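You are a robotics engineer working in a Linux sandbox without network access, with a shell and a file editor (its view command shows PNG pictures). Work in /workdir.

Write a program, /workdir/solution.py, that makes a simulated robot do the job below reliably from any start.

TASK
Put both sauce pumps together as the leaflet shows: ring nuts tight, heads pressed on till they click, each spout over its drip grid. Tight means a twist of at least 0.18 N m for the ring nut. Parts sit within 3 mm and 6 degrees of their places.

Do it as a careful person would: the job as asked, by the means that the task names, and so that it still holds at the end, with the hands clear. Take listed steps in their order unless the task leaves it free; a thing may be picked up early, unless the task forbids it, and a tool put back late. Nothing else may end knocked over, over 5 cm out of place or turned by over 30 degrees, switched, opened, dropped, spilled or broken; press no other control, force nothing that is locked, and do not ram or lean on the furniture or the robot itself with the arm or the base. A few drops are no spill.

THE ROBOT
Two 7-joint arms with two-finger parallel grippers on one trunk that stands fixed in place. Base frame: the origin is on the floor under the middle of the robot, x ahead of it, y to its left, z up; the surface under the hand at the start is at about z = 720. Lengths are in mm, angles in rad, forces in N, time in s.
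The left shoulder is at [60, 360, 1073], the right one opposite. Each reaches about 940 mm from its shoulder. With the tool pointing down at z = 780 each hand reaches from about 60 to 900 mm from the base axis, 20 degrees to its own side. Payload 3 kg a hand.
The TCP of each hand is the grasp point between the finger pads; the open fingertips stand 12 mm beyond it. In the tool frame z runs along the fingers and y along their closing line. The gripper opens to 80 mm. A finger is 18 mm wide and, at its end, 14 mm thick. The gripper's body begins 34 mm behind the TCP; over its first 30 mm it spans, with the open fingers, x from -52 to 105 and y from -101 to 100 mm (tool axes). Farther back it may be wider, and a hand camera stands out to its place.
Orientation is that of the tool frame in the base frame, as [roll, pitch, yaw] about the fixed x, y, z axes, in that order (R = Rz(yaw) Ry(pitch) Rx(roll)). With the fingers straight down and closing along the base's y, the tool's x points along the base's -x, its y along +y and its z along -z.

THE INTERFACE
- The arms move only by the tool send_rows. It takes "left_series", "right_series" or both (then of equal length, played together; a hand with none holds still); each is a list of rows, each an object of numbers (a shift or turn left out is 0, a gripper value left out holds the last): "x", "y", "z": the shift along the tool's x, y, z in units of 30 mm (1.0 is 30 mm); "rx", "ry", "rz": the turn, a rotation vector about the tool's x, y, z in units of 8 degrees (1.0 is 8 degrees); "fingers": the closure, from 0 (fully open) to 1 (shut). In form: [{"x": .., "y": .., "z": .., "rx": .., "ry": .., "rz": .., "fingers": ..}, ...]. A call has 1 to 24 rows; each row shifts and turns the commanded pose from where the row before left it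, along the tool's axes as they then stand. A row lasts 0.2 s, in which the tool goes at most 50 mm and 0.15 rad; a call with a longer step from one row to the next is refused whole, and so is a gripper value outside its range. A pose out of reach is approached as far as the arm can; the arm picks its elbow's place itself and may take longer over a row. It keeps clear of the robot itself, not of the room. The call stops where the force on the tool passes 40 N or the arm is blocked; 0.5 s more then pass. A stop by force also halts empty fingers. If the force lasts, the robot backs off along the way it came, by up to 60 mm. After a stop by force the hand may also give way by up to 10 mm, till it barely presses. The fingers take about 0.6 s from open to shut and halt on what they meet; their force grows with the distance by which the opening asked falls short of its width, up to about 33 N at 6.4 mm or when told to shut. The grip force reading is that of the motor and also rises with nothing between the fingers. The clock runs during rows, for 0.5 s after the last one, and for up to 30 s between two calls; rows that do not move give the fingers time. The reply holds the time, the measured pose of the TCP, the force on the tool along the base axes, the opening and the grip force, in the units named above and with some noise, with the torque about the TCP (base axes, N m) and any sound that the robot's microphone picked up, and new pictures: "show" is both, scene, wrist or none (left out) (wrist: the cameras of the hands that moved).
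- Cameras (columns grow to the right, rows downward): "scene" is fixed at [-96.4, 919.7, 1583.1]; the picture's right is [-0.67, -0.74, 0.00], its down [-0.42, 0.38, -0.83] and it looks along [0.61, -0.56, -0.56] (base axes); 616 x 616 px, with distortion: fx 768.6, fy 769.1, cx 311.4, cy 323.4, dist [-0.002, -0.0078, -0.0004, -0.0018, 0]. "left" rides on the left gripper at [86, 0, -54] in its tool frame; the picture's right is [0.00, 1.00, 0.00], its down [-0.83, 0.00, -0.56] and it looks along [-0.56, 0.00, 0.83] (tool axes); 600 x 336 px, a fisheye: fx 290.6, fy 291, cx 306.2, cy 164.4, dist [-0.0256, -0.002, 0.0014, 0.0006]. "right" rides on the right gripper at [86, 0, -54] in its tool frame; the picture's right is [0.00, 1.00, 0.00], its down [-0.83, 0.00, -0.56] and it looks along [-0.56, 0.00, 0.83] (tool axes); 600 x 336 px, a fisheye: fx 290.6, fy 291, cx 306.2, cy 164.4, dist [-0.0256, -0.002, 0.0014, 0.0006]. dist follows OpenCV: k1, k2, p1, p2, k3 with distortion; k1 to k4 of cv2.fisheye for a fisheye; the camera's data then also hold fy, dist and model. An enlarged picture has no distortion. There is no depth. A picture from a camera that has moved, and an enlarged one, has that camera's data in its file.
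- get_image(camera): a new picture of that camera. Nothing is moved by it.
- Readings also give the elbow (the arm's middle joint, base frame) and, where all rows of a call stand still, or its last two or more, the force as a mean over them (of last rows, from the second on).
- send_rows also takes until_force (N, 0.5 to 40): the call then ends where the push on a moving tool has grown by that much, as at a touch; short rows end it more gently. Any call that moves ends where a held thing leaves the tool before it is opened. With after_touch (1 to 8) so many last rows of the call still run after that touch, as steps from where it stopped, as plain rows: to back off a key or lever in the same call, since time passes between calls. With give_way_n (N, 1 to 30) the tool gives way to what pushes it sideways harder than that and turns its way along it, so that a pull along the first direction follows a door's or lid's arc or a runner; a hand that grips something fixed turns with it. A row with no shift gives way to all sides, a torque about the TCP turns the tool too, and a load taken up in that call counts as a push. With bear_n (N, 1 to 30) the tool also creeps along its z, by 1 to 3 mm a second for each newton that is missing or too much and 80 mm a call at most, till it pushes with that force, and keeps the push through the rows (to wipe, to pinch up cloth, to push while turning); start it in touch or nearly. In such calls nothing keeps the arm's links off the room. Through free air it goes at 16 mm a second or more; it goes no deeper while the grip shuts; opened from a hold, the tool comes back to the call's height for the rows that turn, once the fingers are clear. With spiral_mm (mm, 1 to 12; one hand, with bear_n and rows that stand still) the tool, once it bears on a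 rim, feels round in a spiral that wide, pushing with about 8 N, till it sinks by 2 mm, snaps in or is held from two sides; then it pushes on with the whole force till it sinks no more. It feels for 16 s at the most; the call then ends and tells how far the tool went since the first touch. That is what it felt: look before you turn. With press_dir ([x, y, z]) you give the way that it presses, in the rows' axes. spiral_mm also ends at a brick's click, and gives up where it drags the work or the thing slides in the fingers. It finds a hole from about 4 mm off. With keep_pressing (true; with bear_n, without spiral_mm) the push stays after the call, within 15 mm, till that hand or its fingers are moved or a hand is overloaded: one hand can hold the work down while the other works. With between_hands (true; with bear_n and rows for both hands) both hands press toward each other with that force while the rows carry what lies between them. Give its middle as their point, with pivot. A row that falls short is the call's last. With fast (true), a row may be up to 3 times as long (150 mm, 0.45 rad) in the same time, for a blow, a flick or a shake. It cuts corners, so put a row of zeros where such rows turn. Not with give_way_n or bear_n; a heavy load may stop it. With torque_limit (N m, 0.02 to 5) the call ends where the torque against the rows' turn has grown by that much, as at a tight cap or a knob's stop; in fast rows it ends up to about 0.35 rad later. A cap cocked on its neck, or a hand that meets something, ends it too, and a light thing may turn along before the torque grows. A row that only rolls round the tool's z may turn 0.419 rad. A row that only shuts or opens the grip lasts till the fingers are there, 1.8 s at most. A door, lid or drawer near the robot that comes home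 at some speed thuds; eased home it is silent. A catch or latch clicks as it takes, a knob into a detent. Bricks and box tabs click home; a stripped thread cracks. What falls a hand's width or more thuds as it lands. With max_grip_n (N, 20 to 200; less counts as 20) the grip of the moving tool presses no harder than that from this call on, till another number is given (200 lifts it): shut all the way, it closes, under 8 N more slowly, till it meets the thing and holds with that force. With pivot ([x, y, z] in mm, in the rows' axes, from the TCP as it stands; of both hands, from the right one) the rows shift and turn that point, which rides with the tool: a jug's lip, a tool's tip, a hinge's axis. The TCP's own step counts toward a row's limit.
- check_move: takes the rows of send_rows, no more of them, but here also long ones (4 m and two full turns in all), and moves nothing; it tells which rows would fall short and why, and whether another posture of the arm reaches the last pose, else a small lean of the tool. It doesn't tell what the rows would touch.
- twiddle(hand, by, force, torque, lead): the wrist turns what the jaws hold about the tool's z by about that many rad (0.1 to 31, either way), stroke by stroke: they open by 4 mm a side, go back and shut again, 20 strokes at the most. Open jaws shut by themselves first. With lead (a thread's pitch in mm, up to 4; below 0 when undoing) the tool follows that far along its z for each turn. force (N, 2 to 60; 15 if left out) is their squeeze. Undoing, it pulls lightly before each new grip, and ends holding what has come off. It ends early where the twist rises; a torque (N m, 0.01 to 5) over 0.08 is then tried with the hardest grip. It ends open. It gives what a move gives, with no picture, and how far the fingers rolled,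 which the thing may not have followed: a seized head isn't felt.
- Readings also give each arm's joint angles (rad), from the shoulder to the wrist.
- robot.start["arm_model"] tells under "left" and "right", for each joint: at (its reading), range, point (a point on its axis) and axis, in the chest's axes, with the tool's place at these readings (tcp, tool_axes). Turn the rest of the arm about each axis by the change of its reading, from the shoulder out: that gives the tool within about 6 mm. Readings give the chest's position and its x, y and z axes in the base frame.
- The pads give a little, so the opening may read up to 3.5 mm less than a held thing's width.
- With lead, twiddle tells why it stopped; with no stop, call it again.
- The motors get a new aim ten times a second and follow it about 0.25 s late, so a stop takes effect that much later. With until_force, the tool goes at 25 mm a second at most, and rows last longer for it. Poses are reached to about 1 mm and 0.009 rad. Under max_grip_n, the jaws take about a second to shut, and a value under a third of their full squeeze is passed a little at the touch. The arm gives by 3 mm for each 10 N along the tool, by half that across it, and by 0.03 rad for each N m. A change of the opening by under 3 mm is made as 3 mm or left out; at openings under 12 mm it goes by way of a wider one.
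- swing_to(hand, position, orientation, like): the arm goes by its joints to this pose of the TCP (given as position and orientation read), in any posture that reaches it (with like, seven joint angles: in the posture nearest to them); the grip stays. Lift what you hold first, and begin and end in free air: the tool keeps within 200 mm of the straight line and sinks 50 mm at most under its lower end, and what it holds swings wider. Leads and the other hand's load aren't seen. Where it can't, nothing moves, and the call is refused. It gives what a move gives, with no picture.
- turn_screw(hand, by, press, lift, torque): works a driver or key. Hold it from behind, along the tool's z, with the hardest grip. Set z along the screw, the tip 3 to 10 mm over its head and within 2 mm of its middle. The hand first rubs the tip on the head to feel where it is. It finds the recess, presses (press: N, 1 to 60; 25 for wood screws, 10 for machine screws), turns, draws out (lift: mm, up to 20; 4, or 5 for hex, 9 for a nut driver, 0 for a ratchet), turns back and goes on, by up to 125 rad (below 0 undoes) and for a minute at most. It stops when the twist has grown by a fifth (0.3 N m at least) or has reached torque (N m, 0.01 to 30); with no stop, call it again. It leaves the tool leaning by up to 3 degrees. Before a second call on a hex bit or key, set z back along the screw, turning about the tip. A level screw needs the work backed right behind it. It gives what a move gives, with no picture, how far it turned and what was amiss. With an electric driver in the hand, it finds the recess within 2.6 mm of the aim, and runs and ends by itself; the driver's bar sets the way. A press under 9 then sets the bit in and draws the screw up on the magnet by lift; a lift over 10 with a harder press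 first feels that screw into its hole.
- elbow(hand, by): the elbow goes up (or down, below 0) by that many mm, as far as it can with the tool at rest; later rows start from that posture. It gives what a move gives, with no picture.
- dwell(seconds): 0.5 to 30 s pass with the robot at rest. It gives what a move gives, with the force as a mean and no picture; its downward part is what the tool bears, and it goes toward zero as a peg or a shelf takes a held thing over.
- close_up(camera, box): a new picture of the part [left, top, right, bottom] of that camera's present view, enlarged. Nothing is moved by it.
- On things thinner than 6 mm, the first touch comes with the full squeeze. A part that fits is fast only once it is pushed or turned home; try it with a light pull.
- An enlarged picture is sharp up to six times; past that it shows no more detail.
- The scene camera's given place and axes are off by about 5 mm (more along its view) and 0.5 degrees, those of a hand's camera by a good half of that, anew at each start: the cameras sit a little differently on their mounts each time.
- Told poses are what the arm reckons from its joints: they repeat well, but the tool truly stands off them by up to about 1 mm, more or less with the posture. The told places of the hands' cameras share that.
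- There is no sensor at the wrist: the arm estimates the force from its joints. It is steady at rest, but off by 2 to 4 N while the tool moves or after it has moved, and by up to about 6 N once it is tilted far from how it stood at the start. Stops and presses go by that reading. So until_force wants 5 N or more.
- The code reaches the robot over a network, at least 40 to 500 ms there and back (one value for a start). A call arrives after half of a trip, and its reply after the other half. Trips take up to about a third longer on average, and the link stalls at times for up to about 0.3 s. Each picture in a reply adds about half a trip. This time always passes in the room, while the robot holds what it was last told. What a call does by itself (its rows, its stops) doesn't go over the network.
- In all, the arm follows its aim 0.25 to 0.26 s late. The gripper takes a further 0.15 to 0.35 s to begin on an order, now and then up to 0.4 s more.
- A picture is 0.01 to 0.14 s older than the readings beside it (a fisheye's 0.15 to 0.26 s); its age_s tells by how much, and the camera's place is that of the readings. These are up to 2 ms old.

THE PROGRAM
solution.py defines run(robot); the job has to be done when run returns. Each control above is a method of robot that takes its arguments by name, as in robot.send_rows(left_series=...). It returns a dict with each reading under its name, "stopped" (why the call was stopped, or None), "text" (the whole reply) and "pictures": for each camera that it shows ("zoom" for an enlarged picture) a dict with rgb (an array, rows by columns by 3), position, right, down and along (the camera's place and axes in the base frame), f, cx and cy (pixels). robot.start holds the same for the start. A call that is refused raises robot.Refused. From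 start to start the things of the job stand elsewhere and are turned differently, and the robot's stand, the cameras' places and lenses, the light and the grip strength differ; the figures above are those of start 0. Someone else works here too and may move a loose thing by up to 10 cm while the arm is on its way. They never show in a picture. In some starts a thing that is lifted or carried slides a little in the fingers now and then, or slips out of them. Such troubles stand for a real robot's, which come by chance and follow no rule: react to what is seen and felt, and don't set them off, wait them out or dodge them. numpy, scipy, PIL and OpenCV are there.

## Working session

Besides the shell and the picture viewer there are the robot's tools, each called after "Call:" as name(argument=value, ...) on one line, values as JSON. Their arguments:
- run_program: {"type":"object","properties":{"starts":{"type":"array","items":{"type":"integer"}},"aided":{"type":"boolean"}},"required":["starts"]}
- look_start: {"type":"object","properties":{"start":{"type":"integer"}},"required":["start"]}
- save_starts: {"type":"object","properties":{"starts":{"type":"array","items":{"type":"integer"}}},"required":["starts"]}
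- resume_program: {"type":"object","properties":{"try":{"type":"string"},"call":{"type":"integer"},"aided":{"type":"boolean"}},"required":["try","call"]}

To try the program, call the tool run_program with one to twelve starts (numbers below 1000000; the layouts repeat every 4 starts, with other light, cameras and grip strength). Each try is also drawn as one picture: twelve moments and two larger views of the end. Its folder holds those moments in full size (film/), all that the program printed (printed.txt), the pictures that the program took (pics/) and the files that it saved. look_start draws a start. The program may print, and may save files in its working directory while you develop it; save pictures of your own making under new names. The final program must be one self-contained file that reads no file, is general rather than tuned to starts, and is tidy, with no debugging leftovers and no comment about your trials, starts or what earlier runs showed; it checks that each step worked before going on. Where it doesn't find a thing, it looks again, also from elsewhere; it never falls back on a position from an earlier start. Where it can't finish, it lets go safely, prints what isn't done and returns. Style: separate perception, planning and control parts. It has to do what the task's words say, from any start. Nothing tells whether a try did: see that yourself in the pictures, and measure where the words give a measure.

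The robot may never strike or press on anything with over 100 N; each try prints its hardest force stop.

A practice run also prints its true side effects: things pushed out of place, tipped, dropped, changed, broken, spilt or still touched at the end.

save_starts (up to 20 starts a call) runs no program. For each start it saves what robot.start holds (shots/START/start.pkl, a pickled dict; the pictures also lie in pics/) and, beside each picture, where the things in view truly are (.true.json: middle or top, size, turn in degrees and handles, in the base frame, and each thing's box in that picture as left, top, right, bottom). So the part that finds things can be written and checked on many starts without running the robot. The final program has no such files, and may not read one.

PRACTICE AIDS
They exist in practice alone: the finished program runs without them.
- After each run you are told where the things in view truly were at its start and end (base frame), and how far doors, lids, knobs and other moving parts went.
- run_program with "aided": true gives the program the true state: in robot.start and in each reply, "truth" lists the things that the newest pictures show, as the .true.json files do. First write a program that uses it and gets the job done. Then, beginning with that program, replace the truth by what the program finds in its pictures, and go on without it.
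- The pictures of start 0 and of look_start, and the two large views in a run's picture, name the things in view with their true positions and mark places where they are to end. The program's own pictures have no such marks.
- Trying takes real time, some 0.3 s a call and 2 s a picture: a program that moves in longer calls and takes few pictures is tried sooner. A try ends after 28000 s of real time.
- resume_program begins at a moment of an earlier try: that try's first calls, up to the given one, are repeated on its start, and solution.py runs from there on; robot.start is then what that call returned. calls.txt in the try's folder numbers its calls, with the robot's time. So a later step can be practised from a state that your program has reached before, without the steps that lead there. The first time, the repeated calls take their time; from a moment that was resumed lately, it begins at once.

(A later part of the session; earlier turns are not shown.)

```bash
cd /workdir; cat src/a_geometry.py src/b_models.py
```

```text
import functools
import itertools
import math
from collections import namedtuple
from dataclasses import dataclass

import cv2
import numpy as np
from scipy import ndimage
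from scipy.spatial.transform import Rotation

# ======================================================================================
# GEOMETRY
# ======================================================================================

UP = np.array([0.0, 0.0, 1.0])


def unit(vector):
    return vector / (np.sqrt(np.einsum("...i,...i", vector, vector))[..., None] + 1e-12)


def rotation(vector):
    """The matrix of a rotation vector (rad)."""
    return Rotation.from_rotvec(vector).as_matrix()


def rotation_vector(matrix):
    return Rotation.from_matrix(matrix).as_rotvec()


def about(axis, degrees):
    """The matrix of a turn about the x, y or z axis."""
    return rotation(np.eye(3)["xyz".index(axis)] * math.radians(degrees))


def wrap(degrees, period=360.0):
    return (degrees + period / 2) % period - period / 2


def swing(source, target):
    """The smallest rotation that takes one direction to another."""
    axis = np.cross(source, target)
    return rotation(unit(axis) * math.atan2(np.linalg.norm(axis), np.dot(source, target)))


class Pose:
    """A rigid placement: position p and rotation matrix R."""

    def __init__(self, p=(0, 0, 0), R=None):
        self.p = np.array(p, float)
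        self.R = np.eye(3) if R is None else np.array(R, float)

    def __matmul__(self, other):
        return Pose(self.p + self.R @ other.p, self.R @ other.R)

    def inverse(self):
        return Pose(-self.R.T @ self.p, self.R.T)

    def apply(self, points):
        return np.asarray(points, float) @ self.R.T + self.p

    def local(self, points):
        return (np.asarray(points, float) - self.p) @ self.R

    def shifted(self, shift):
        return Pose(self.p + shift, self.R)

    def raised(self, height):
        return self.shifted(UP * height)

    def at_height(self, height):
        return self.raised(height - self.p[2])

    def turned(self, matrix, pivot):
        return Pose(pivot + matrix @ (self.p - pivot), matrix @ self.R)

    def towards(self, other, share):
        turn = rotation_vector(self.R.T @ other.R)
        return Pose(self.p + share * (other.p - self.p), self.R @ rotation(share * turn))

    def distance(self, other):
        return float(np.linalg.norm(self.p - other.p))

    def angle(self, other):
        return math.degrees(np.linalg.norm(rotation_vector(self.R.T @ other.R)))

    @property
    def axis(self):
        return self.R[:, 2]

    @property
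    def yaw(self):
        return math.degrees(math.atan2(self.R[1, 0], self.R[0, 0]))

    @property
    def lean(self):
        return math.degrees(math.acos(np.clip(self.R[2, 2], -1, 1)))


class Box:
    """A solid block, given by its spans along x, y and z."""

    def __init__(self, x, y, z):
        self.low, self.high = np.sort(np.array([x, y, z], float), axis=1).T

    def distance(self, points):
        beyond = np.maximum(self.low - points, points - self.high)
        return np.linalg.norm(np.maximum(beyond, 0), axis=-1) + np.minimum(beyond.max(-1), 0)

    def blocks(self, points, rays):
        """Whether the rays from the points pass through the solid."""
        rays = np.where(np.abs(rays) < 1e-9, 1e-9, rays)
        a, b = (self.low + 0.1 - points) / rays, (self.high - 0.1 - points) / rays
        return np.maximum(a, b).min(-1) > np.maximum(np.minimum(a, b).max(-1), 0) + 0.1

    def skin(self, spacing):
        ticks = [np.linspace(a, b, int((b - a) / spacing) + 2) for a, b in zip(self.low, self.high)]
        grid = np.stack(np.meshgrid(*ticks), -1).reshape(-1, 3)
        return grid[self.distance(grid) > -1e-6]


class Tube:
    """A solid or bored cylinder along z."""

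    def __init__(self, radius, z, bore=0.0):
        self.radius, self.z, self.bore = radius, z, bore

    def distance(self, points):
        side = np.hypot(points[..., 0], points[..., 1]) - self.radius
        end = np.maximum(self.z[0] - points[..., 2], points[..., 2] - self.z[1])
        return np.hypot(np.maximum(side, 0), np.maximum(end, 0)) + np.minimum(np.maximum(side, end), 0)

    def blocks(self, points, rays):
        climb = np.where(np.abs(rays[:, 2]) < 1e-9, 1e-9, rays[:, 2])
        a, b = (self.z[0] + 0.1 - points[:, 2]) / climb, (self.z[1] - 0.1 - points[:, 2]) / climb
        first, last = np.maximum(np.minimum(a, b), 0), np.maximum(a, b)
        offset, flat = points[:, :2], rays[:, :2]
        speed = (flat ** 2).sum(1) + 1e-12
        nearest = -(offset * flat).sum(1) / speed
        miss = (offset ** 2).sum(1) - nearest ** 2 * speed

        def within(radius):
            half = np.sqrt(np.maximum(radius ** 2 - miss, 0) / speed)
            return np.maximum(np.minimum(last, nearest + half) - np.maximum(first, nearest - half), 0)

        return within(self.radius - 0.1) - within(self.bore + 0.1 if self.bore else 0) > 0.1

    def skin(self, spacing):
        heights = np.linspace(*self.z, int((self.z[1] - self.z[0]) / spacing) + 2)
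        hoops = [(self.radius, z) for z in heights]
        hoops += [(r, z) for z in self.z for r in np.arange(self.bore, self.radius - 1, spacing)]
        points = []
        for radius, z in hoops:
            count = int(2 * math.pi * radius / spacing) + (6 if radius else 1)
            angles = np.arange(count) * 2 * math.pi / count
            points.append(np.c_[radius * np.cos(angles), radius * np.sin(angles), np.full(count, z)])
        return np.vstack(points)


def along_line(start, end, spacing, weight):
    """Rows of a point, a tangent and a weight."""
    length = math.dist(start, end)
    count = max(int(length / spacing), 1)
    rows = np.empty((count, 7))
    rows[:, :3] = start + (np.arange(count)[:, None] + 0.5) / count * (end - start)
    rows[:, 3:6], rows[:, 6] = (end - start) / length, weight
    return rows


def along_ring(centre, radius, u, v, spacing, weight):
    count = max(int(2 * math.pi * radius / spacing), 12)
    angles = np.arange(count)[:, None] * 2 * math.pi / count
    cos, sin = np.cos(angles), np.sin(angles)
    return np.hstack([centre + radius * (cos * u + sin * v), cos * v - sin * u, np.full((count, 1), weight)])


def along_helix(radius, z, turns, spacing, weight):
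    length = 2 * math.pi * radius * (turns[1] - turns[0])
    count = int(length / spacing)
    angles, heights = 2 * math.pi * np.linspace(*turns, count), np.linspace(*z, count)
    cos, sin, same = np.cos(angles), np.sin(angles), np.ones(count)
    return np.c_[radius * cos, radius * sin, heights, -sin, cos, same * (z[1] - z[0]) / length, same * weight]


class Shape:
    """A rigid body: the solids that it fills and the edges that a camera sees of it."""

    def __init__(self, solids):
        self.solids = solids
        self.rings, self.walls, self.lines, self.spheres, self.wires = [], [], [], [], []
        self._skins, self._fixed_edges = {}, {}
        corners = self.skin(10.0)
        self.middle, self.height = (corners.min(0) + corners.max(0)) / 2, float(corners[:, 2].max())
        self.extent = float(np.linalg.norm(corners - self.middle, axis=1).max())

    def ring(self, radius, z, weight=1.0):
        self.rings.append((z * UP, radius, weight))
        return self

    def wall(self, radius, z, weight=1.0):
        self.walls.append((radius, z, weight))
        return self

    def line(self, start, end, weight=1.0):
        self.lines.append((np.array(start, float), np.array(end, float), weight))
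        return self

    def loop(self, corners, weight=1.0):
        for start, end in zip(corners, corners[1:] + corners[:1]):
            self.line(start, end, weight)
        return self

    def rectangle(self, x, y, z, weight=1.0):
        return self.loop([(x[0], y[0], z), (x[1], y[0], z), (x[1], y[1], z), (x[0], y[1], z)], weight)

    def sphere(self, radius, z):
        self.spheres.append((z * UP, radius))
        return self

    def wire(self, radius, z, turns, weight=1.0, thickness=1.9):
        """A wire wound about the z axis, from one height and count of turns to another."""
        self.wires.append((radius, z, turns, thickness, weight))
        return self

    def distance(self, points):
        return np.min([solid.distance(points) for solid in self.solids], axis=0)

    def blocks(self, points, eye):
        """Which of the points the body hides from the eye."""
        rays, offset = unit(eye - points), self.middle - eye
        if offset @ offset - ((rays @ offset) ** 2).max() > self.extent ** 2:
            return np.zeros(len(points), bool)
        return np.any([solid.blocks(points, rays) for solid in self.solids], axis=0)

    def skin(self, spacing=5.0):
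        """Points on the body's outer surface."""
        if spacing not in self._skins:
            points = np.vstack([solid.skin(spacing) for solid in self.solids])
            self._skins[spacing] = points[self.distance(points) > -0.3]
        return self._skins[spacing]

    def edges(self, eye, spacing):
        """Points, tangents and weights of the edges, with the outlines as they fall for this eye."""
        spacing = 1.25 ** round(math.log(spacing, 1.25))
        if spacing not in self._fixed_edges:
            pieces = [along_ring(centre, radius, *np.eye(3)[:2], spacing, weight) for centre, radius, weight in self.rings]
            pieces += [along_line(start, end, spacing, weight) for start, end, weight in self.lines]
            self._fixed_edges[spacing] = [np.vstack(pieces)] if pieces else []
        pieces = list(self._fixed_edges[spacing])
        for radius, z, weight in self.walls:
            spread = math.acos(min(radius / (math.hypot(*eye[:2]) + 1e-9), 1))
            for angle in math.atan2(eye[1], eye[0]) + np.array([-spread, spread]):
                foot = radius * np.array([math.cos(angle), math.sin(angle), 0])
                pieces.append(along_line(foot + z[0] * UP, foot + z[1] * UP, spacing, weight))
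        for centre, radius in self.spheres:
            sight, share = unit(eye - centre), radius / np.linalg.norm(eye - centre)
            u = unit(np.cross(sight, [0.1, 1.0, 0.2]))
            pieces.append(along_ring(centre + sight * radius * share, radius * math.sqrt(1 - share ** 2),
                                     u, np.cross(sight, u), spacing, 1.0))
        for radius, z, turns, thickness, weight in self.wires:
            core = along_helix(radius, z, turns, spacing, weight)
            across = np.zeros_like(core)
            across[:, :3] = unit(np.cross(core[:, 3:6], eye - core[:, :3])) * thickness / 2
            pieces += [core + across, core - across]
        edges = np.vstack(pieces)
        return edges[:, :3], edges[:, 3:6], edges[:, 6]


# ======================================================================================
# MODELS: the station, the parts and the hand. Each part's frame is under its middle.
# ======================================================================================

WELL_X, WELL_Y, STATION_TOP = 29.0, 58.0, 92.0
SEAT_X, APRON_TOP = -58.0, 8.0
LABEL_X, LABEL_Z = -29.2, 60.3


def station_shape():
    front, back, apron, half, wall = -29, 87, -87, 116, 9
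    walls = [((front, front + wall), (-half, half)), ((back - wall, back), (-half, half)),
             ((front, back), (-wall, wall)), ((front, back), (half - wall, half)), ((front, back), (wall - half, -half))]
    shape = Shape([Box(x, y, (0, STATION_TOP)) for x, y in walls] + [Box((apron, back), (-half, half), (0, APRON_TOP))])
    shape.rectangle((front, back), (-half, half), STATION_TOP)
    shape.line((apron, -half, APRON_TOP), (apron, half, APRON_TOP), 0.5)
    for side in (-1, 1):
        shape.solids.append(Box((SEAT_X - 24, SEAT_X + 24), side * WELL_Y + np.array([-29, 29]), (APRON_TOP, 14)))
        shape.rectangle((front + wall, back - wall), (side * wall, side * (half - wall)), STATION_TOP)
        shape.line((apron, side * half, APRON_TOP), (front, side * half, APRON_TOP), 0.5)
        shape.line((front, side * half, APRON_TOP), (front, side * half, STATION_TOP))
        shape.loop([(LABEL_X, side * WELL_Y + y, LABEL_Z + z) for y, z in ((-45, -20), (45, -20), (45, 20), (-45, 20))])
    return shape


def grid_shape():
    shape = Shape([Box((-20, 20), (-25, 25), (0, 15))]).rectangle((-20, 20), (-25, 25), 0.3)
    for x, y in itertools.product((-20, 20), (-25, 25)):
        shape.line((x, y, 0), (x, y, 15), 0.5).line((0, y, 15), (x, y, 15), 1.5)
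    for y, side in itertools.product(np.linspace(-23.05, 23.05, 8), (-1, 1)):
        shape.line((20 * side, y - 1.95, 15), (20 * side, y + 1.95, 15))
        shape.line((-20, y + 1.95 * side, 15), (20, y + 1.95 * side, 15), 0.3)
    return shape


def lid_shape():
    shape = Shape([Box((-55, 55), (-55, 55), (7, 10)), Box((-48, 48), (-48, 48), (0, 7)),
                   Tube(20.6, (10, 29.5), 16.5), Tube(20.6, (29.5, 31), 18)])
    shape.rectangle((-55, 55), (-55, 55), 10).rectangle((-55, 55), (-55, 55), 7, 0.5)
    return shape.ring(20.6, 31, 0.5).ring(18, 31, 0.5).ring(16.5, 29.5).ring(20.6, 10, 0.5).wall(20.6, (10, 19), 0.5)


def barrel_shape():
    shape = Shape([Tube(14.7, (0, 1.3)), Tube(16, (1.3, 80), 12.85), Tube(19.5, (80, 90.5), 12.85),
                   Tube(18.5, (90.5, 92), 14.35)])
    shape.ring(16, 1.3).wall(16, (1.3, 80)).ring(19.5, 80).wall(19.5, (80, 91))
    return shape.ring(19.5, 91).ring(18.5, 92, 0.5).ring(14.35, 92, 0.5).ring(12.85, 90.5)


def ball_shape():
    return Shape([Tube(5.6, (2.4, 13.6))]).sphere(7.9, 8)


def spring_shape():
    shape = Shape([Tube(11.7, (0, 47), 10.2), Tube(10.1, (47, 50), 10)]).wall(11.75, (3, 46))
    for z in range(8, 44, 5):
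        shape.ring(11.75, z, 0.15)
    return shape.wire(11, (48.7, 48.7), (0, 1)).ring(11.8, 0.7)


def coil_shape(phase):
    """The spring's wire, for one of the ways in which the spring may be turned."""
    shape = Shape([Tube(9, (0, 46))]).wire(11, (1, 1), (0, 1), 3).wire(11, (49, 49), (0, 1), 3)
    return shape.wire(11, (1, 49), (phase, phase + 9))


def plunger_shape():
    shape = Shape([Tube(12.5, (0, 11.5)), Tube(6, (11.5, 76.5)), Tube(4.5, (76.5, 78))])
    shape.ring(12.5, 0.4).ring(12.5, 11.5).wall(12.5, (0.4, 11.5)).ring(6, 11.5, 0.5).wall(6, (11.5, 76.5))
    return shape.ring(6, 76.5).ring(4.5, 78, 0.5)


def nut_shape():
    shape = Shape([Tube(26, (0, 24.5), 6.45), Tube(24.5, (24.5, 26), 7.55)]).ring(26, 0).wall(26, (0, 24.5))
    return shape.ring(26, 24.5).ring(24.5, 26, 0.5).ring(7.55, 26).ring(6.45, 24.9)


def collar_shape():
    shape = Shape([Tube(11, (0, 10.8), 6.35), Tube(10.8, (10.8, 12), 7.55)]).ring(11, 0.3).wall(11, (0.3, 11.7))
    return shape.ring(11, 11.8).ring(7.55, 12, 0.5).ring(6.35, 10.8)


def head_shape():
    shape = Shape([Tube(19, (0, 24.5)), Tube(17.5, (24.5, 26)), Box((0, 94), (-6, 6), (10, 20))])
    shape.ring(19, 0).wall(19, (0, 24.5)).ring(19, 24.5, 0.5).ring(17.5, 26, 0.5)
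    return shape.rectangle((0, 94), (-6, 6), 19.5).rectangle((0, 94), (-6, 6), 10.5)


def cross_of(x, y, z):
    return (x, 0, z), (-x, 0, z), (0, y, z), (0, -y, z)


@dataclass(eq=False)
class Kind:
    name: str
    shape: Shape
    tint: str           # its colour
    core: tuple         # points of it that show that colour from all sides
    period: int = 0     # the turn (degrees) after which it looks the same; 0 if it is round
    stand: float = 0    # how high above the mat it waits
    sure: float = 0.48  # the match of its edges above which it counts as seen
    floor: float = 0    # how far down on it the fingertips reach
    ledge: float = 9    # how far from a fingertip's middle that depth is measured
    widths: tuple = ()  # what the fingers span along its y and, if it has flat sides, along its x
    stroke: int = 0     # the turn (degrees) by which a hand screws it down at a time
    looks: tuple = ()   # finer shapes, of which one shows it as it is seen from close by


SAUCE_TINTS = ("red", "yellow")
STATION = Kind("station", station_shape(), "sauce", period=360,
               core=tuple((LABEL_X, y, LABEL_Z + z) for y in (-92, 92, -24, 24) for z in (13, -13)))
GRID = Kind("drip grid", grid_shape(), "dark", cross_of(13, 17, 8), period=180, floor=4.5, widths=(50, 40))
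LID = Kind("lid", lid_shape(), "dark", tuple(itertools.product((-44, 44, 0), (-44, 44), [9])), period=90,
           floor=12, widths=(41.2,))
BARREL = Kind("barrel", barrel_shape(), "not mat", (*cross_of(14, 14, 84), *cross_of(11, 11, 12)), floor=81.5, widths=(39,))
BALL = Kind("ball", ball_shape(), "blue", ((0, 0, 8),), stand=7, floor=4.5, ledge=2, widths=(16,))
SPRING = Kind("spring", spring_shape(), "busy", ((0, 0, 25), (0, 0, 10), (0, 0, 40)), sure=0.35, floor=32, widths=(24,),
              looks=tuple(coil_shape(phase / 8) for phase in range(8)))
NUT = Kind("ring nut", nut_shape(), "dark", cross_of(18, 18, 13), sure=0.55, floor=15, ledge=0, widths=(52,), stroke=80)
COLLAR = Kind("portion collar", collar_shape(), "light", cross_of(9, 9, 11), sure=0.55, floor=2.5, widths=(22,))
PLUNGERS = {tint: Kind(tint + " plunger", plunger_shape(), tint, ((0, 0, 6), (0, 0, 40), (0, 0, 70)), floor=54, widths=(12,))
            for tint in SAUCE_TINTS}
HEADS = {tint: Kind(tint + " head", head_shape(), tint, ((80, 0, 15), (45, 0, 15), *cross_of(13, 13, 13)), period=360,
                    floor=5, widths=(38,)) for tint in SAUCE_TINTS}
INVENTORY = [(LID, 2), (BARREL, 2), (NUT, 2), (GRID, 2)] + [(kind, 1) for kind in (*HEADS.values(), *PLUNGERS.values())]
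INVENTORY += [(BALL, 2), (COLLAR, 2), (SPRING, 2)]
TALLEST_PART = 92.0
BALL_CUP = Shape([Tube(15, (-7, -4)), Tube(8.5, (-4, 1.5))])
TOP_COIL = Shape([Tube(10.1, (47, 50), 10)]).wire(11, (48.7, 48.7), (0, 1))

FINGERTIP, FINGER_HALF_WIDTH, FULL_OPENING = 12.0, 9.0, 80.0
LENS = np.array([86.0, 0.0, -54.0])


@functools.lru_cache(maxsize=None)
def finger_shape(opening):
    """Both fingers in the tool's frame."""
    inner, across = opening / 2, (-FINGER_HALF_WIDTH, FINGER_HALF_WIDTH)
    return Shape([box for side in (-1, 1) for box in (
        Box(across, (side * inner, side * (inner + 15)), (-9, FINGERTIP)),
        Box((-10.5, 10.5), (side * (inner + 3), side * (inner + 27)), (-34, -9)))])


def pad_shape(opening):
    """The edges of the finger pads that their own camera sees best."""
    shape = Shape([Box((-1, 1), (-1, 1), (20, 22))])
    for side in (-1, 1):
        inner, outer, back, rim = side * (opening / 2 + np.array([2.5, 7.0, 5.9, 9.2]))
        shape.line((9, rim, -6), (9, rim, 6)).line((8, back, -9), (-6, back, -9))
        shape.line((9, inner, 8), (9, outer, 8)).line((-9, inner, -6.6), (-9, outer, -6.6))
    return shape


PALM = Shape([Box((-18, 18), (-102, 102), (-50, -34)), Box((-25, 25), (-102, 102), (-75, -50)),
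              Box((-32, 32), (-102, 102), (-105, -75)),
              Box((-52, -30), (-16, 16), (-85, -45)), Box((28, 80), (-12, 12), (-100, -70)),
              Box((74, 112), (-14, 14), (-84, -58)), Box((82, 101), (-14, 14), (-58, -47)), Tube(48, (-200, -105))])
```

```bash
cd /workdir; cat src/c_vision.py
```

```text
# ======================================================================================
# PERCEPTION 1: pictures, and fitting shapes to their edges
# ======================================================================================


class Body:
    """Something with a shape and a pose."""

    def __init__(self, shape, pose):
        self.shape, self.pose = shape, pose

    @property
    def middle(self):
        return self.pose.apply(self.shape.middle)


def sample(image, pixels):
    """The image's values at an array of (column, row) places, interpolated."""
    flat = pixels.reshape(-1, 2).astype(np.float32)
    padded = np.zeros((-(-max(len(flat), 1) // 1024) * 1024, 2), np.float32)
    padded[:len(flat)] = flat
    values = cv2.remap(image, padded.reshape(-1, 1024, 2), None, cv2.INTER_LINEAR, borderMode=cv2.BORDER_REPLICATE)
    return values.reshape(len(padded), -1)[:len(flat)].reshape(pixels.shape[:-1] + image.shape[2:])


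def camera_pose(picture):
    axes = np.array([picture["right"], picture["down"], picture["along"]], float).T
    return Pose(picture["position"], Rotation.from_matrix(axes).as_matrix())


class View:
    """A hand camera's enlarged picture and how points of the room fall in it.

    tool and opening are the hand's at that time; mount is the camera's offset from its told pose,
    in the tool's frame, shared by all views of that camera."""

    def __init__(self, picture, tool, opening, mount):
        self.rgb = np.asarray(picture["rgb"])
        self.lens = tool.inverse() @ camera_pose(picture)
        self.tool, self.mount, self.fingers = tool, mount, [Body(finger_shape(round(opening)), tool)]
        self.focal, self.centre = picture["f"], np.array([picture["cx"], picture["cy"]], float)
        self.size = np.array(self.rgb.shape[1::-1])
        self.tone = cv2.GaussianBlur(np.sqrt(self.rgb.astype(np.float32) / 255 + 0.01), (0, 0), 0.9)
        dx, dy = (cv2.Sobel(self.tone, cv2.CV_32F, *order, scale=0.125) for order in ((1, 0), (0, 1)))
        self.slant = cv2.GaussianBlur(np.dstack([(dx * dx - dy * dy).mean(2), 2 * (dx * dy).mean(2)]), (0, 0), 0.8)
        self.faint = max(3 * math.sqrt(np.percentile(np.linalg.norm(self.slant, axis=2), 35)), 0.003)
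        self._fields, self._tints = {}, None

    @property
    def camera(self):
        return self.tool @ self.mount @ self.lens

    def project(self, points):
        local = self.camera.local(points)
        return self.centre + self.focal * local[..., :2] / np.maximum(local[..., 2:], 1.0)

    def inside(self, pixels, margin=3):
        columns, rows = pixels[..., 0], pixels[..., 1]
        return (columns >= margin) & (rows >= margin) & (columns < self.size[0] - margin) & (rows < self.size[1] - margin)

    def scale(self, point):
        """Pixels to the millimetre at a point."""
        return self.focal / np.linalg.norm(point - self.camera.p)

    def sees(self, points, bodies):
        """Which of the points lie in the picture and behind none of the bodies."""
        eye = self.camera.p
        seen = self.inside(self.project(points))
        for body in list(bodies) + self.fingers:
            if seen.any():
                seen[seen] = ~body.shape.blocks(body.pose.local(points[seen]), body.pose.local(eye))
        return seen

    def edges(self, body, others, spacing):
        """The body's visible edge points, with their tangents and weights."""
        points, tangents, weights = body.shape.edges(body.pose.local(self.camera.p), spacing)
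        points, tangents = body.pose.apply(points), tangents @ body.pose.R.T
        seen = self.sees(points, [body] + [other for other in others if other is not body])
        return points[seen], tangents[seen], weights[seen]

    def exposure(self, body, others):
        """The share of the body's edges on the camera's side that show in the picture."""
        eye = body.pose.local(self.camera.p)
        points = body.shape.edges(eye, 3.0)[0]
        facing = body.pose.apply(points[~body.shape.blocks(points, eye)])
        return self.sees(facing, [other for other in others if other is not body]).mean()

    def normals(self, points, tangents):
        along = unit(self.project(points + 0.1 * tangents) - self.project(points))
        return np.stack([-along[..., 1], along[..., 0]], -1)

    def tint(self, name):
        """A map of the pixels that show the named colour."""
        if self._tints is None:
            red, green, blue = cv2.GaussianBlur(self.rgb, (0, 0), 1.0).astype(np.float32).transpose(2, 0, 1) + 8
            light = (red + green + blue) / 3
            mat = (blue > 1.25 * red) & (green > 1.12 * red) & (blue < 1.45 * green) & (light > 45)
            level = np.median(light[mat]) if mat.mean() > 0.03 else 0.6 * np.percentile(light, 90)
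            grey = (blue < 1.25 * red) & (red < 1.35 * blue)
            sharp = (np.linalg.norm(self.slant, axis=2) > 0.012 ** 2).astype(np.float32)
            tints = {"mat": mat, "dark": (grey | (light < 40)) & (light < level), "not mat": ~mat,
                     "light": light > 1.25 * level, "blue": (blue > 1.45 * green) & (blue > 1.6 * red),
                     "red": (red > 1.7 * green) & (red > 1.6 * blue) & (green < 1.35 * blue),
                     "yellow": (green > 1.5 * blue) & (green > 0.6 * red) & (red > green),
                     "busy": cv2.GaussianBlur(sharp, (0, 0), 3) > 0.45}
            tints["sauce"] = tints["red"] | tints["yellow"]
            tints["gaudy"] = ~mat & (np.maximum(red, green) > 1.35 * blue)
            self._tints = {key: mask.astype(np.uint8) for key, mask in tints.items()}
        return self._tints[name]

    def field(self, blur):
        """The direction of the edges at each pixel, as a doubled angle; faint edges give short vectors."""
        blur = max(round(blur * 2) / 2, 0.5)
        if blur not in self._fields:
            field = self.slant / (np.linalg.norm(self.slant, axis=2, keepdims=True) + self.faint ** 2)
            self._fields[blur] = cv2.GaussianBlur(field, (0, 0), blur) * math.sqrt(1 + (blur / 2.5) ** 2)
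        return self._fields[blur]

    def agreement(self, points, tangents, shifts, blur):
        """For each shift of the edge points, how well each lies on an edge of its own direction."""
        normals = self.normals(points, tangents)
        doubled = np.c_[normals[:, 0] ** 2 - normals[:, 1] ** 2, 2 * normals[:, 0] * normals[:, 1]]
        pixels = self.project(points + shifts[:, None])
        return np.einsum("sij,ij->si", sample(self.field(blur), pixels), doubled) * self.inside(pixels)

    def nearest_edges(self, pixels, normals, reach):
        """Along each normal, the offset of the likeliest edge within reach, and its strength (0 to 1)."""
        steps = np.arange(-math.ceil(reach) - 2, math.ceil(reach) + 2.1, 0.5)
        line = pixels[:, None] + steps[:, None] * normals[:, None]
        sideways = (normals[:, ::-1] * [1.5, -1.5])[:, None]
        tones = sum(sample(self.tone, line + k * sideways) for k in (-1, 0, 1)) / 3
        slope = np.sqrt(((tones[:, 2:] - tones[:, :-2]) ** 2).mean(-1))
        before, here, after, steps = slope[:, :-2], slope[:, 1:-1], slope[:, 2:], steps[2:-2]
        strength = here ** 2 / (here ** 2 + self.faint ** 2) * ((here >= before) & (here > after))
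        best = np.argmax(strength * here ** 0.25 * np.exp(-(steps / reach) ** 2), axis=1)
        pick = np.arange(len(pixels)), best
        curve = np.minimum(before[pick] - 2 * here[pick] + after[pick], -1e-9)
        return steps[best] + 0.25 * np.clip((before[pick] - after[pick]) / curve, -2, 2), strength[pick]

    def misfit(self, body, others, reach):
        """The body's edge points, how far (mm) and which way each lies from the picture's edge, and how surely."""
        points, tangents, weights = self.edges(body, others, max(4 / self.scale(body.middle), 0.6))
        if len(points) < 8:
            return np.zeros((0, 3)), np.zeros(0), np.zeros((0, 3)), np.zeros(0)
        pixels, normals = self.project(points), self.normals(points, tangents)
        slopes = np.stack([((self.project(points + 0.1 * e) - pixels) * normals).sum(1) for e in np.eye(3)], 1) / 0.1
        scale = np.linalg.norm(slopes, axis=1)
        reach_px = max(reach * np.median(scale), 1.5)
        offsets, strength = self.nearest_edges(pixels, normals, reach_px)
        trust = strength / (1 + (offsets / (0.4 * reach_px)) ** 2)
        return points, offsets / scale, slopes / scale[:, None], 0.2 * weights * trust / (0.1 ** 2 + (0.5 / scale) ** 2)


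def tint_share(views, name, points, bodies=None):
    """For each point, the share of the views of it that show the named colour there (-1 if there is none)."""
    votes, count = np.zeros(len(points)), np.zeros(len(points))
    for view in views:
        pixels = view.project(points)
        seen = view.inside(pixels) if bodies is None else view.sees(points, bodies)
        votes += sample(view.tint(name), pixels) * seen
        count += seen
    return np.where(count > 0, votes / np.maximum(count, 1), -1)


def leverage(points, directions, origin):
    """How a small shift and turn about origin move the points along the directions."""
    return np.c_[directions, np.cross(points - origin, directions)]


def nudged(pose, step, origin=None):
    return pose.turned(rotation(step[3:]), pose.p if origin is None else origin).shifted(step[:3])


def offset_from(anchor, pose):
    return np.r_[pose.p - anchor.p, rotation_vector(pose.R @ anchor.R.T)]


def stiffness(shifts, turns, axes=np.eye(3)):
    """The prior of a pose that may be off by these shifts (mm) and turns (degrees) in the given axes."""
    frame = np.kron(np.eye(2), axes)
    return frame @ np.diag(1 / np.r_[shifts, np.radians(turns)] ** 2) @ frame.T


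def refine(body, views, others, prior, anchor=None, pivot=None, reaches=(1.2, 0.8, 0.5, 0.35, 0.3)):
    """Moves the body onto the edges in the views; the prior holds its point at pivot near the anchor."""
    anchor = anchor or body.pose
    handle = Pose(np.zeros(3) if pivot is None else anchor.local(pivot))
    for reach in reaches:
        origin = (body.pose @ handle).p
        matrix, pull = prior.copy(), -prior @ offset_from(anchor @ handle, body.pose @ handle)
        for view in views:
            points, gaps, directions, precision = view.misfit(body, others, reach)
            rows = leverage(points, directions, origin)
            matrix += rows.T @ (rows * precision[:, None])
            pull += rows.T @ (gaps * precision)
        body.pose = nudged(body.pose, np.linalg.solve(matrix, pull), origin)


def lattice(*spans, step):
    """All shifts within the half spans along x, y and z."""
    ticks = [np.arange(-int(span / step), int(span / step) + 1) * step for span in spans]
    return np.stack(np.meshgrid(*ticks), -1).reshape(-1, 3)


def edge_scores(body, views, others, shifts, tolerance):
    """For each shift of the body, the mean agreement (up to 1) of its edges with the views."""
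    total, weight = np.zeros(len(shifts)), 10.0
    for view in views:
        scale = view.scale(body.middle)
        points, tangents, weights = view.edges(body, others, max(5 / scale, 1.5))
        if len(points) >= 8:
            keep = slice(None, None, len(points) // (160 if len(shifts) > 1 else 1000) + 1)
            total += view.agreement(points[keep], tangents[keep], shifts, 0.5 * tolerance * scale) @ weights[keep]
            weight += weights[keep].sum()
    return total / weight


def match(body, views, others):
    """How well the views bear out the body's pose."""
    return float(edge_scores(body, views, others, np.zeros((1, 3)), 0.3)[0])


def search(body, views, others, shifts, tolerance, turns=(np.eye(3),), pivot=None):
    """Puts the body at the best of the given shifts and turns, and returns its score."""
    pivot = body.pose.p if pivot is None else pivot
    trials = []
    for turn in turns:
        trial = Body(body.shape, body.pose.turned(turn, pivot))
        scores = edge_scores(trial, views, [other for other in others if other is not body], shifts, tolerance)
        trials.append((scores.max(), trial.pose.shifted(shifts[scores.argmax()])))
    score, body.pose = max(trials, key=lambda trial: trial[0])
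    return float(score)
```

```bash
cd /workdir; cat src/d_scene.py
```

```text
# ======================================================================================
# PERCEPTION 2: finding the things on the bench and keeping track of them
# ======================================================================================

BENCH_AREA, BENCH_Z = ((540, -260), (1000, 660)), 722.0
MAP_ORIGIN, MAP_SIZE, MAP_CELL = np.array([380.0, -440.0]), (380, 620), 2.0
CLUTTER_HEIGHT = 110.0
GOOD_MATCH = 0.4


class Part(Body):
    """A thing of some kind. Once it is fitted, it has a seat in the station's frame and rides on the station."""

    def __init__(self, kind, pose):
        super().__init__(kind.shape, pose)
        self.kind, self.seat = kind, np.zeros(3) if kind is STATION else None

    @property
    def fitted(self):
        return self.seat is not None

    def outline(self, low=-np.inf):
        """Points of the room on the part, from a height of its own upwards."""
        skin = self.shape.skin(5.0)
        return self.pose.apply(skin[skin[:, 2] >= low])


def overlap(one, other):
    """Whether two bodies would fill the same room."""
    return any(b.shape.distance(b.pose.local(np.vstack([a.pose.apply(a.shape.skin(8.0)), a.middle]))).min() < -2.5
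               for a, b in ((one, other), (other, one)))


def yaw_step(kind):
    """A turn (degrees) that moves the kind's rim by a few millimetres."""
    return 270 / (kind.shape.extent + np.linalg.norm(kind.shape.middle[:2]))


def settle_on_edges(part, views, others, reach):
    """Fits a part that stands within reach of where it is thought to, and returns the match."""
    height = part.pose.p[2]
    for step in [step for step in (3.0, 1.0) if step < reach]:
        shares = np.arange(-2, 3) * step / 4 if part.kind.period else [0]
        search(part, views, others, lattice(reach, reach, 0, step=step), step,
               [about("z", share * yaw_step(part.kind)) for share in shares])
        reach = step + 1
    refine(part, views, others, stiffness((5, 5, 0.5), (0.02, 0.02, 5 if part.kind.period else 0.02)))
    score = match(part, views, others)
    part.pose = part.pose.at_height(height)
    return score


def sightings(kind, views, others, places, tolerance=3.0):
    """Parts of this kind that the views show standing at any of the places, with their matches, best first."""
    yaws = np.arange(0, kind.period, 1.5 * yaw_step(kind)) if kind.period else [0]
    guesses = []
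    for other in others:
        places = places[other.shape.distance(other.pose.local(places + 5 * UP)) > 3]
    for turn in (about("z", yaw) for yaw in yaws):
        left = places
        for point in kind.core:
            left = left[tint_share(views, kind.tint, left + turn @ point) > 0.3]
        tiles = np.unique(left // 60, axis=0, return_inverse=True)[1].ravel()
        for tile in (left[tiles == index] for index in np.unique(tiles)):
            guess = Part(kind, Pose(tile.mean(0), turn))
            guesses.append((search(guess, views, [], tile - guess.pose.p, tolerance), guess))
    tried, found = [], []
    for _, guess in sorted(guesses, key=lambda pair: -pair[0]):
        if len(tried) < 6 and not any(guess.pose.distance(pose) < 12 for pose in tried):
            if not any(overlap(guess, other) for other in others):
                tried.append(guess.pose)
                found.append((settle_on_edges(guess, views, others, 2 * tolerance), guess))
    return sorted(found, key=lambda pair: -pair[0])


def places_within(low, high, height, step=3.0):
    return np.append((np.add(low, high)) / 2, height) + lattice(*np.subtract(high, low) / 2, 0, step=step)


def align_on_fingers(views, opening):
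    """Shifts a camera's mount till the finger pads show where they are, and returns the match."""
    mount, shape = views[0].mount, pad_shape(opening)
    poses = [(view.tool, view.fingers) for view in views]
    for view in views:
        view.tool, view.fingers = Pose(), []
    pads = Body(shape, Pose())
    search(pads, views, [], lattice(12, 9, 12, step=0.75), 0.8)
    refine(pads, views, [], stiffness((9, 9, 9), (0.001,) * 3), reaches=(0.6, 0.4, 0.3))
    score = match(pads, views, [])
    for view, (tool, fingers) in zip(views, poses):
        view.tool, view.fingers = tool, fingers
    mount.p = mount.p - pads.pose.p
    return score


def calibrate(parts, views, anchors, reaches):
    """Fits the parts' places, the mat's height and the cameras' mounts to all views at once.

    anchors are pairs of a mount and the pose that it is held near."""
    mounts = [mount for mount, _ in anchors]
    slot = {id(item): slice(6 * index, 6 * index + 6) for index, item in enumerate(mounts + views + parts)}
    size = 6 * len(slot) + 1
    for reach in reaches:
        matrix, pull = np.zeros((size, size)), np.zeros(size)
        priors = [(mount, stiffness((0.4,) * 3, (0.3,) * 3), offset_from(anchor, mount)) for mount, anchor in anchors]
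        priors += [(view, stiffness((0.4,) * 3, (0.04,) * 3), offset_from(view.fingers[0].pose, view.tool)) for view in views]
        priors += [(part, stiffness((5, 5, 0.01), (0.001, 0.001, 5 if part.kind.period else 0.001)), np.zeros(6))
                   for part in parts]
        for item, prior, offset in priors:
            matrix[slot[id(item)], slot[id(item)]] += prior
            pull[slot[id(item)]] -= prior @ offset
        matrix[-1, -1] += 0.1
        for part, view in itertools.product(parts, views):
            points, gaps, directions, precision = view.misfit(part, parts, reach)
            by_hand = -leverage(points, directions, view.tool.p)
            rows = np.c_[leverage(points, directions, part.pose.p), by_hand,
                         by_hand @ np.kron(np.eye(2), view.tool.R), directions[:, 2]]
            columns = np.r_[slot[id(part)], slot[id(view)], slot[id(view.mount)], size - 1]
            matrix[np.ix_(columns, columns)] += rows.T @ (rows * precision[:, None])
            pull[columns] += rows.T @ (gaps * precision)
        step = np.linalg.solve(matrix, pull)
        for mount in mounts:
            moved = nudged(mount, step[slot[id(mount)]])
            mount.p, mount.R = moved.p, moved.R
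        for view in views:
            view.tool = nudged(view.tool, step[slot[id(view)]])
        for part in parts:
            part.pose = nudged(part.pose, step[slot[id(part)]]).raised(step[-1])


def map_cells(points):
    """The indices of the bench map's cells under the points."""
    cells = ((points[..., :2] - MAP_ORIGIN) / MAP_CELL + 0.5).astype(np.int32)
    return np.clip(cells[..., 0], 0, MAP_SIZE[0] - 1), np.clip(cells[..., 1], 0, MAP_SIZE[1] - 1)


def map_points(height):
    cells = np.indices(MAP_SIZE).reshape(2, -1).T
    return np.c_[MAP_ORIGIN + MAP_CELL * cells, np.full(len(cells), height)]


def map_ground(views, bodies, height):
    """The ground's heights without the known things: 0 on the bare mat, less beside it, a little more where
    something flat covers it, and much on coloured clutter beside it and on the leaflet's stand behind it."""
    points = map_points(height)
    coarse = points.reshape(*MAP_SIZE, 3)[::2, ::2]

    def shares(tint):
        share = tint_share(views, tint, coarse.reshape(-1, 3), bodies).reshape(coarse.shape[:2])
        return np.kron(share, np.ones((2, 2)))

    mat, gaudy = shares("mat"), shares("gaudy")
    regions, _ = ndimage.label(ndimage.binary_opening(mat > 0.4, iterations=3))
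    sizes = np.bincount(regions.ravel())[1:]
    cells = np.argwhere(np.isin(regions, 1 + np.flatnonzero(sizes > 0.1 * sizes.max())))
    outline = np.zeros(MAP_SIZE, np.uint8)
    cv2.fillConvexPoly(outline, cv2.boxPoints(cv2.minAreaRect(cells[:, ::-1].astype(np.float32))).astype(np.int32), 1)
    covered = ndimage.binary_opening((mat >= 0) & (mat < 0.3), iterations=3)
    ground = np.where(outline > 0, 0.5 * covered, -1.0)
    gaudy[:cells[:, 0].min()] = 0
    clutter = ndimage.binary_opening(gaudy > 0.5, iterations=4) & ~ndimage.binary_dilation(outline, iterations=10)
    ground[clutter] = CLUTTER_HEIGHT
    behind = (np.arange(MAP_SIZE[0]) - cells[:, 0].max()) * MAP_CELL - 45
    return np.where(behind[:, None] > 0, np.maximum(ground, 4 * behind[:, None]), ground)


class Scene:
    """What is known of the bench: the station, the parts, the cups in which the balls wait, and the ground.

    astray tells that the station may have been moved; mistaken are the parts that were not where they seemed to be."""

    def __init__(self):
        self.station, self.parts, self.cups, self.ground = None, [], [], None
        self.last_seen, self.astray, self.mistaken = None, False, []

    @property
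    def height(self):
        return BENCH_Z if self.station is None else self.station.pose.p[2]

    @property
    def area(self):
        """The corners of the mat with a border round it."""
        mat = MAP_ORIGIN + MAP_CELL * np.argwhere(self.ground == 0)
        return mat.min(0) - 25, mat.max(0) + 45

    def bodies(self, *without):
        return [body for body in [self.station] + self.parts + self.cups if body is not None and body not in without]

    def loose(self, kind):
        return [part for part in self.parts if part.kind is kind and not part.fitted]

    def missing(self):
        """The kinds of which not all are known, with how many."""
        counts = [(kind, count - sum(part.kind is kind for part in self.parts)) for kind, count in INVENTORY]
        return [(STATION, 1)] * self.astray + [(kind, count) for kind, count in counts if count > 0]

    def forget(self, part):
        """Takes note that the station or a part has gone from its place."""
        self.last_seen = np.append(part.pose.p[:2], self.height)
        if part is self.station:
            self.astray = True
        else:
            self.parts.remove(part)
            self.mistaken.append(part)

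    def plausible(self, part):
        """Whether a part is clear of the others, and not where one has seemed to be time and again."""
        doubts = sum(other.kind is part.kind and other.pose.distance(part.pose) < 8 for other in self.mistaken)
        return doubts < 3 and not any(overlap(part, other) for other in self.bodies())

    def find_station(self, views, low, high):
        loose = [part for part in self.parts if not part.fitted]
        found = sightings(STATION, views, loose, places_within(low, high, self.height, 6.0), 5.0)
        if found and found[0][0] > GOOD_MATCH:
            self.station = self.station or found[0][1]
            self.put(self.station, found[0][1].pose)
            self.astray = False

    def add_missing(self, views, low, high):
        """Adds whatever is still missing and shows in the views between two corners of the bench."""
        if self.astray:
            self.find_station(views, low, high)
        for _ in range(0 if self.astray else 2):
            for kind, count in self.missing():
                for score, part in sightings(kind, views, self.bodies(), places_within(low, high, self.height + kind.stand)):
                    note("sighting", part, views[-1], self.bodies(), part.pose, score) if self.mistaken and score > 0.3 else 0  #dev
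                    if count and score > kind.sure and self.plausible(part):
                        self.parts.append(part)
                        self.cups += [Body(BALL_CUP, part.pose)] * (kind is BALL)
                        count -= 1

    def discover(self, views, anchors):
        """Finds the station and the parts in views of the whole bench, and calibrates the cameras on them."""
        if self.station is None:
            self.find_station(views, *BENCH_AREA)
            if self.station is None:
                return
            calibrate([self.station], views, anchors, (4, 3, 2, 1.5, 1))
            self.ground = map_ground(views, self.bodies(), self.height)
        self.add_missing(views, *self.area)
        calibrate([self.station] + self.parts, views, anchors, (1.5, 1, 0.8))
        self.ground = map_ground(views, self.bodies(), self.height)

    def label_tint(self, views, side):
        """The colour of the label on that side of the station."""
        points = self.station.pose.apply([(LABEL_X, side * WELL_Y + y, LABEL_Z + z) for y in (-30, 0, 30) for z in (-14, 14)])
        return max(SAUCE_TINTS, key=lambda tint: tint_share(views, tint, points).mean())

    def put(self, part, pose):
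        """Gives a part a new pose; all that is fitted to the station goes along with it."""
        motion = pose @ part.pose.inverse()
        for body in [part] + [other for other in self.parts if other.fitted and part is self.station]:
            body.pose = motion @ body.pose


# ======================================================================================
# PERCEPTION 3: close looks at parts in the hand and on the station
# ======================================================================================


def fit_held(body, view, others, reach, spin):
    """Fits a held body that may have slid and swung between the pads by up to reach, and returns the match."""
    tool, anchor = view.tool, body.pose
    axes = np.c_[np.cross(tool.R[:, 1], anchor.axis), tool.R[:, 1], anchor.axis]
    if not reach:
        refine(body, [view], others, stiffness((1.5, 0.7, 1.0), (0.3, 0.7, spin), axes), anchor, tool.p)
        return match(body, [view], others)
    for step in (3.0, 1.0):
        swings = np.arange(-int(reach / step), int(reach / step) + 1) * step / max(body.shape.extent * 1.5, 30)
        search(body, [view], others, lattice(reach, 1, reach, step=step) @ tool.R.T, step,
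               [rotation(tool.R[:, 1] * angle) for angle in swings], tool.p)
        reach = step + 0.1
    refine(body, [view], others, stiffness((8, 0.7, 8), (0.5, 10, 2 * spin), axes), anchor, tool.p, (0.8, 0.6, 0.4, 0.3, 0.3))
    return match(body, [view], others)


def find_in_hand(part, view, others, reach):
    """Fits a held part and returns the match. It counts as having slid only if the view is clear about that."""
    trials = []
    for shape, slide in itertools.product(part.kind.looks or [part.shape], (0, reach)):
        body = Body(shape, part.pose)
        score = fit_held(body, view, others, slide, 2 if part.kind.period else 0.01)
        if not slide or score > GOOD_MATCH:
            trials.append((score - 0.1 * bool(slide), body.pose))
    score, part.pose = max(trials, key=lambda trial: trial[0])
    return score


def refit(part, view, scene, reach):
    """The pose at which a view shows the station or a part fitted to it, within reach of the known one, and the match."""
    others, trials, step = scene.bodies(part), [], 1.2 if part.kind is STATION else 0.8
    prior = stiffness((reach / 2, reach / 2, 0.7), (0.02, 0.02, 60 / part.shape.extent if part.kind.period else 0.02))
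    for afar in {False, reach > 2}:
        probe = Body(part.shape, part.pose)
        if afar:
            search(probe, [view], others, lattice(reach, reach, 0, step=step), step)
        refine(probe, [view], others, prior, part.pose, reaches=(1.5 * step, step, 0.5, 0.35, 0.3))
        trials.append((match(probe, [view], others) - 0.03 * afar, probe.pose))
    score, pose = max(trials, key=lambda trial: trial[0])
    return pose, score


def find_near(part, place, view, others):
    """Fits a part that may be a centimetre off its place and askew, and returns the match."""
    trials, top = [], place.apply(part.shape.height * UP)
    for stages in ([(1.6, 0.8)], [(8, 1.6), (1.2, 0.6)]):
        part.pose = place
        for reach, step in stages:
            shares = np.arange(-3, 4) * step / 3 if part.kind.period else [0]
            search(part, [view], others, lattice(reach, reach, reach, step=step), step,
                   [about("z", share * yaw_step(part.kind)) for share in shares])
        refine(part, [view], others, stiffness((3, 3, 3), (2, 2, 5 if part.kind.period else 0.02)), place, top)
        trials.append((match(part, [view], others) - 0.03 * len(trials), part.pose))
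    score, part.pose = max(trials, key=lambda trial: trial[0])
    return score


def find_standing(part, view, others, reach):
    """Fits a part that stands on the mat, or else beside it or on its edge, and returns the match."""
    trials = [(settle_on_edges(part, [view], others, reach), part.pose)]
    if trials[0][0] < 0.7:
        trials.append((find_near(part, part.pose, view, others) - 0.15, part.pose))
    score, part.pose = max(trials, key=lambda trial: trial[0])
    return score


def sits_at(part, place, view):
    """Whether a part is at its place; a view tells less along its line of sight than across it."""
    top = part.shape.height * UP
    offset, sight = part.pose.apply(top) - place.apply(top), unit(part.middle - view.camera.p)
    along = offset @ sight
    note("offset", offset.round(1), "across %.1f along %.1f yaw %.1f lean %.1f" % (np.linalg.norm(offset - along * sight), along, wrap(part.pose.yaw - place.yaw), part.pose.lean))  #dev
    straight = abs(wrap(part.pose.yaw - place.yaw)) < 3 and part.pose.lean < 4
    return straight and np.linalg.norm(offset - along * sight) < 2.5 and abs(along) < 6


def holds_ball(barrel, view):
    """Whether the ball's blue shines on the wall of the barrel's bore."""

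    def blueness(radius, height):
        points = barrel.pose.apply(along_ring(height * UP, radius, *np.eye(3)[:2], 1.0, 1)[:, :3])
        colours = sample(view.rgb, view.project(points[view.sees(points, [barrel])])).sum(0, dtype=float) + 1
        return colours[2] / colours[0]

    note("blueness %.2f" % (blueness(12.6, 40) / blueness(16.5, 92)))  #dev
    return blueness(12.6, 40) > 1.15 * blueness(16.5, 92)


def holds_spring(barrel, place, view):
    """Whether the spring's top coil shows in the barrel's bore."""
    note("coil %.2f" % search(Body(TOP_COIL, place), [view], [barrel], lattice(1, 1, 6, step=0.5), 0.3))  #dev
    return search(Body(TOP_COIL, place), [view], [barrel], lattice(1, 1, 6, step=0.5), 0.3) > 0.55
```

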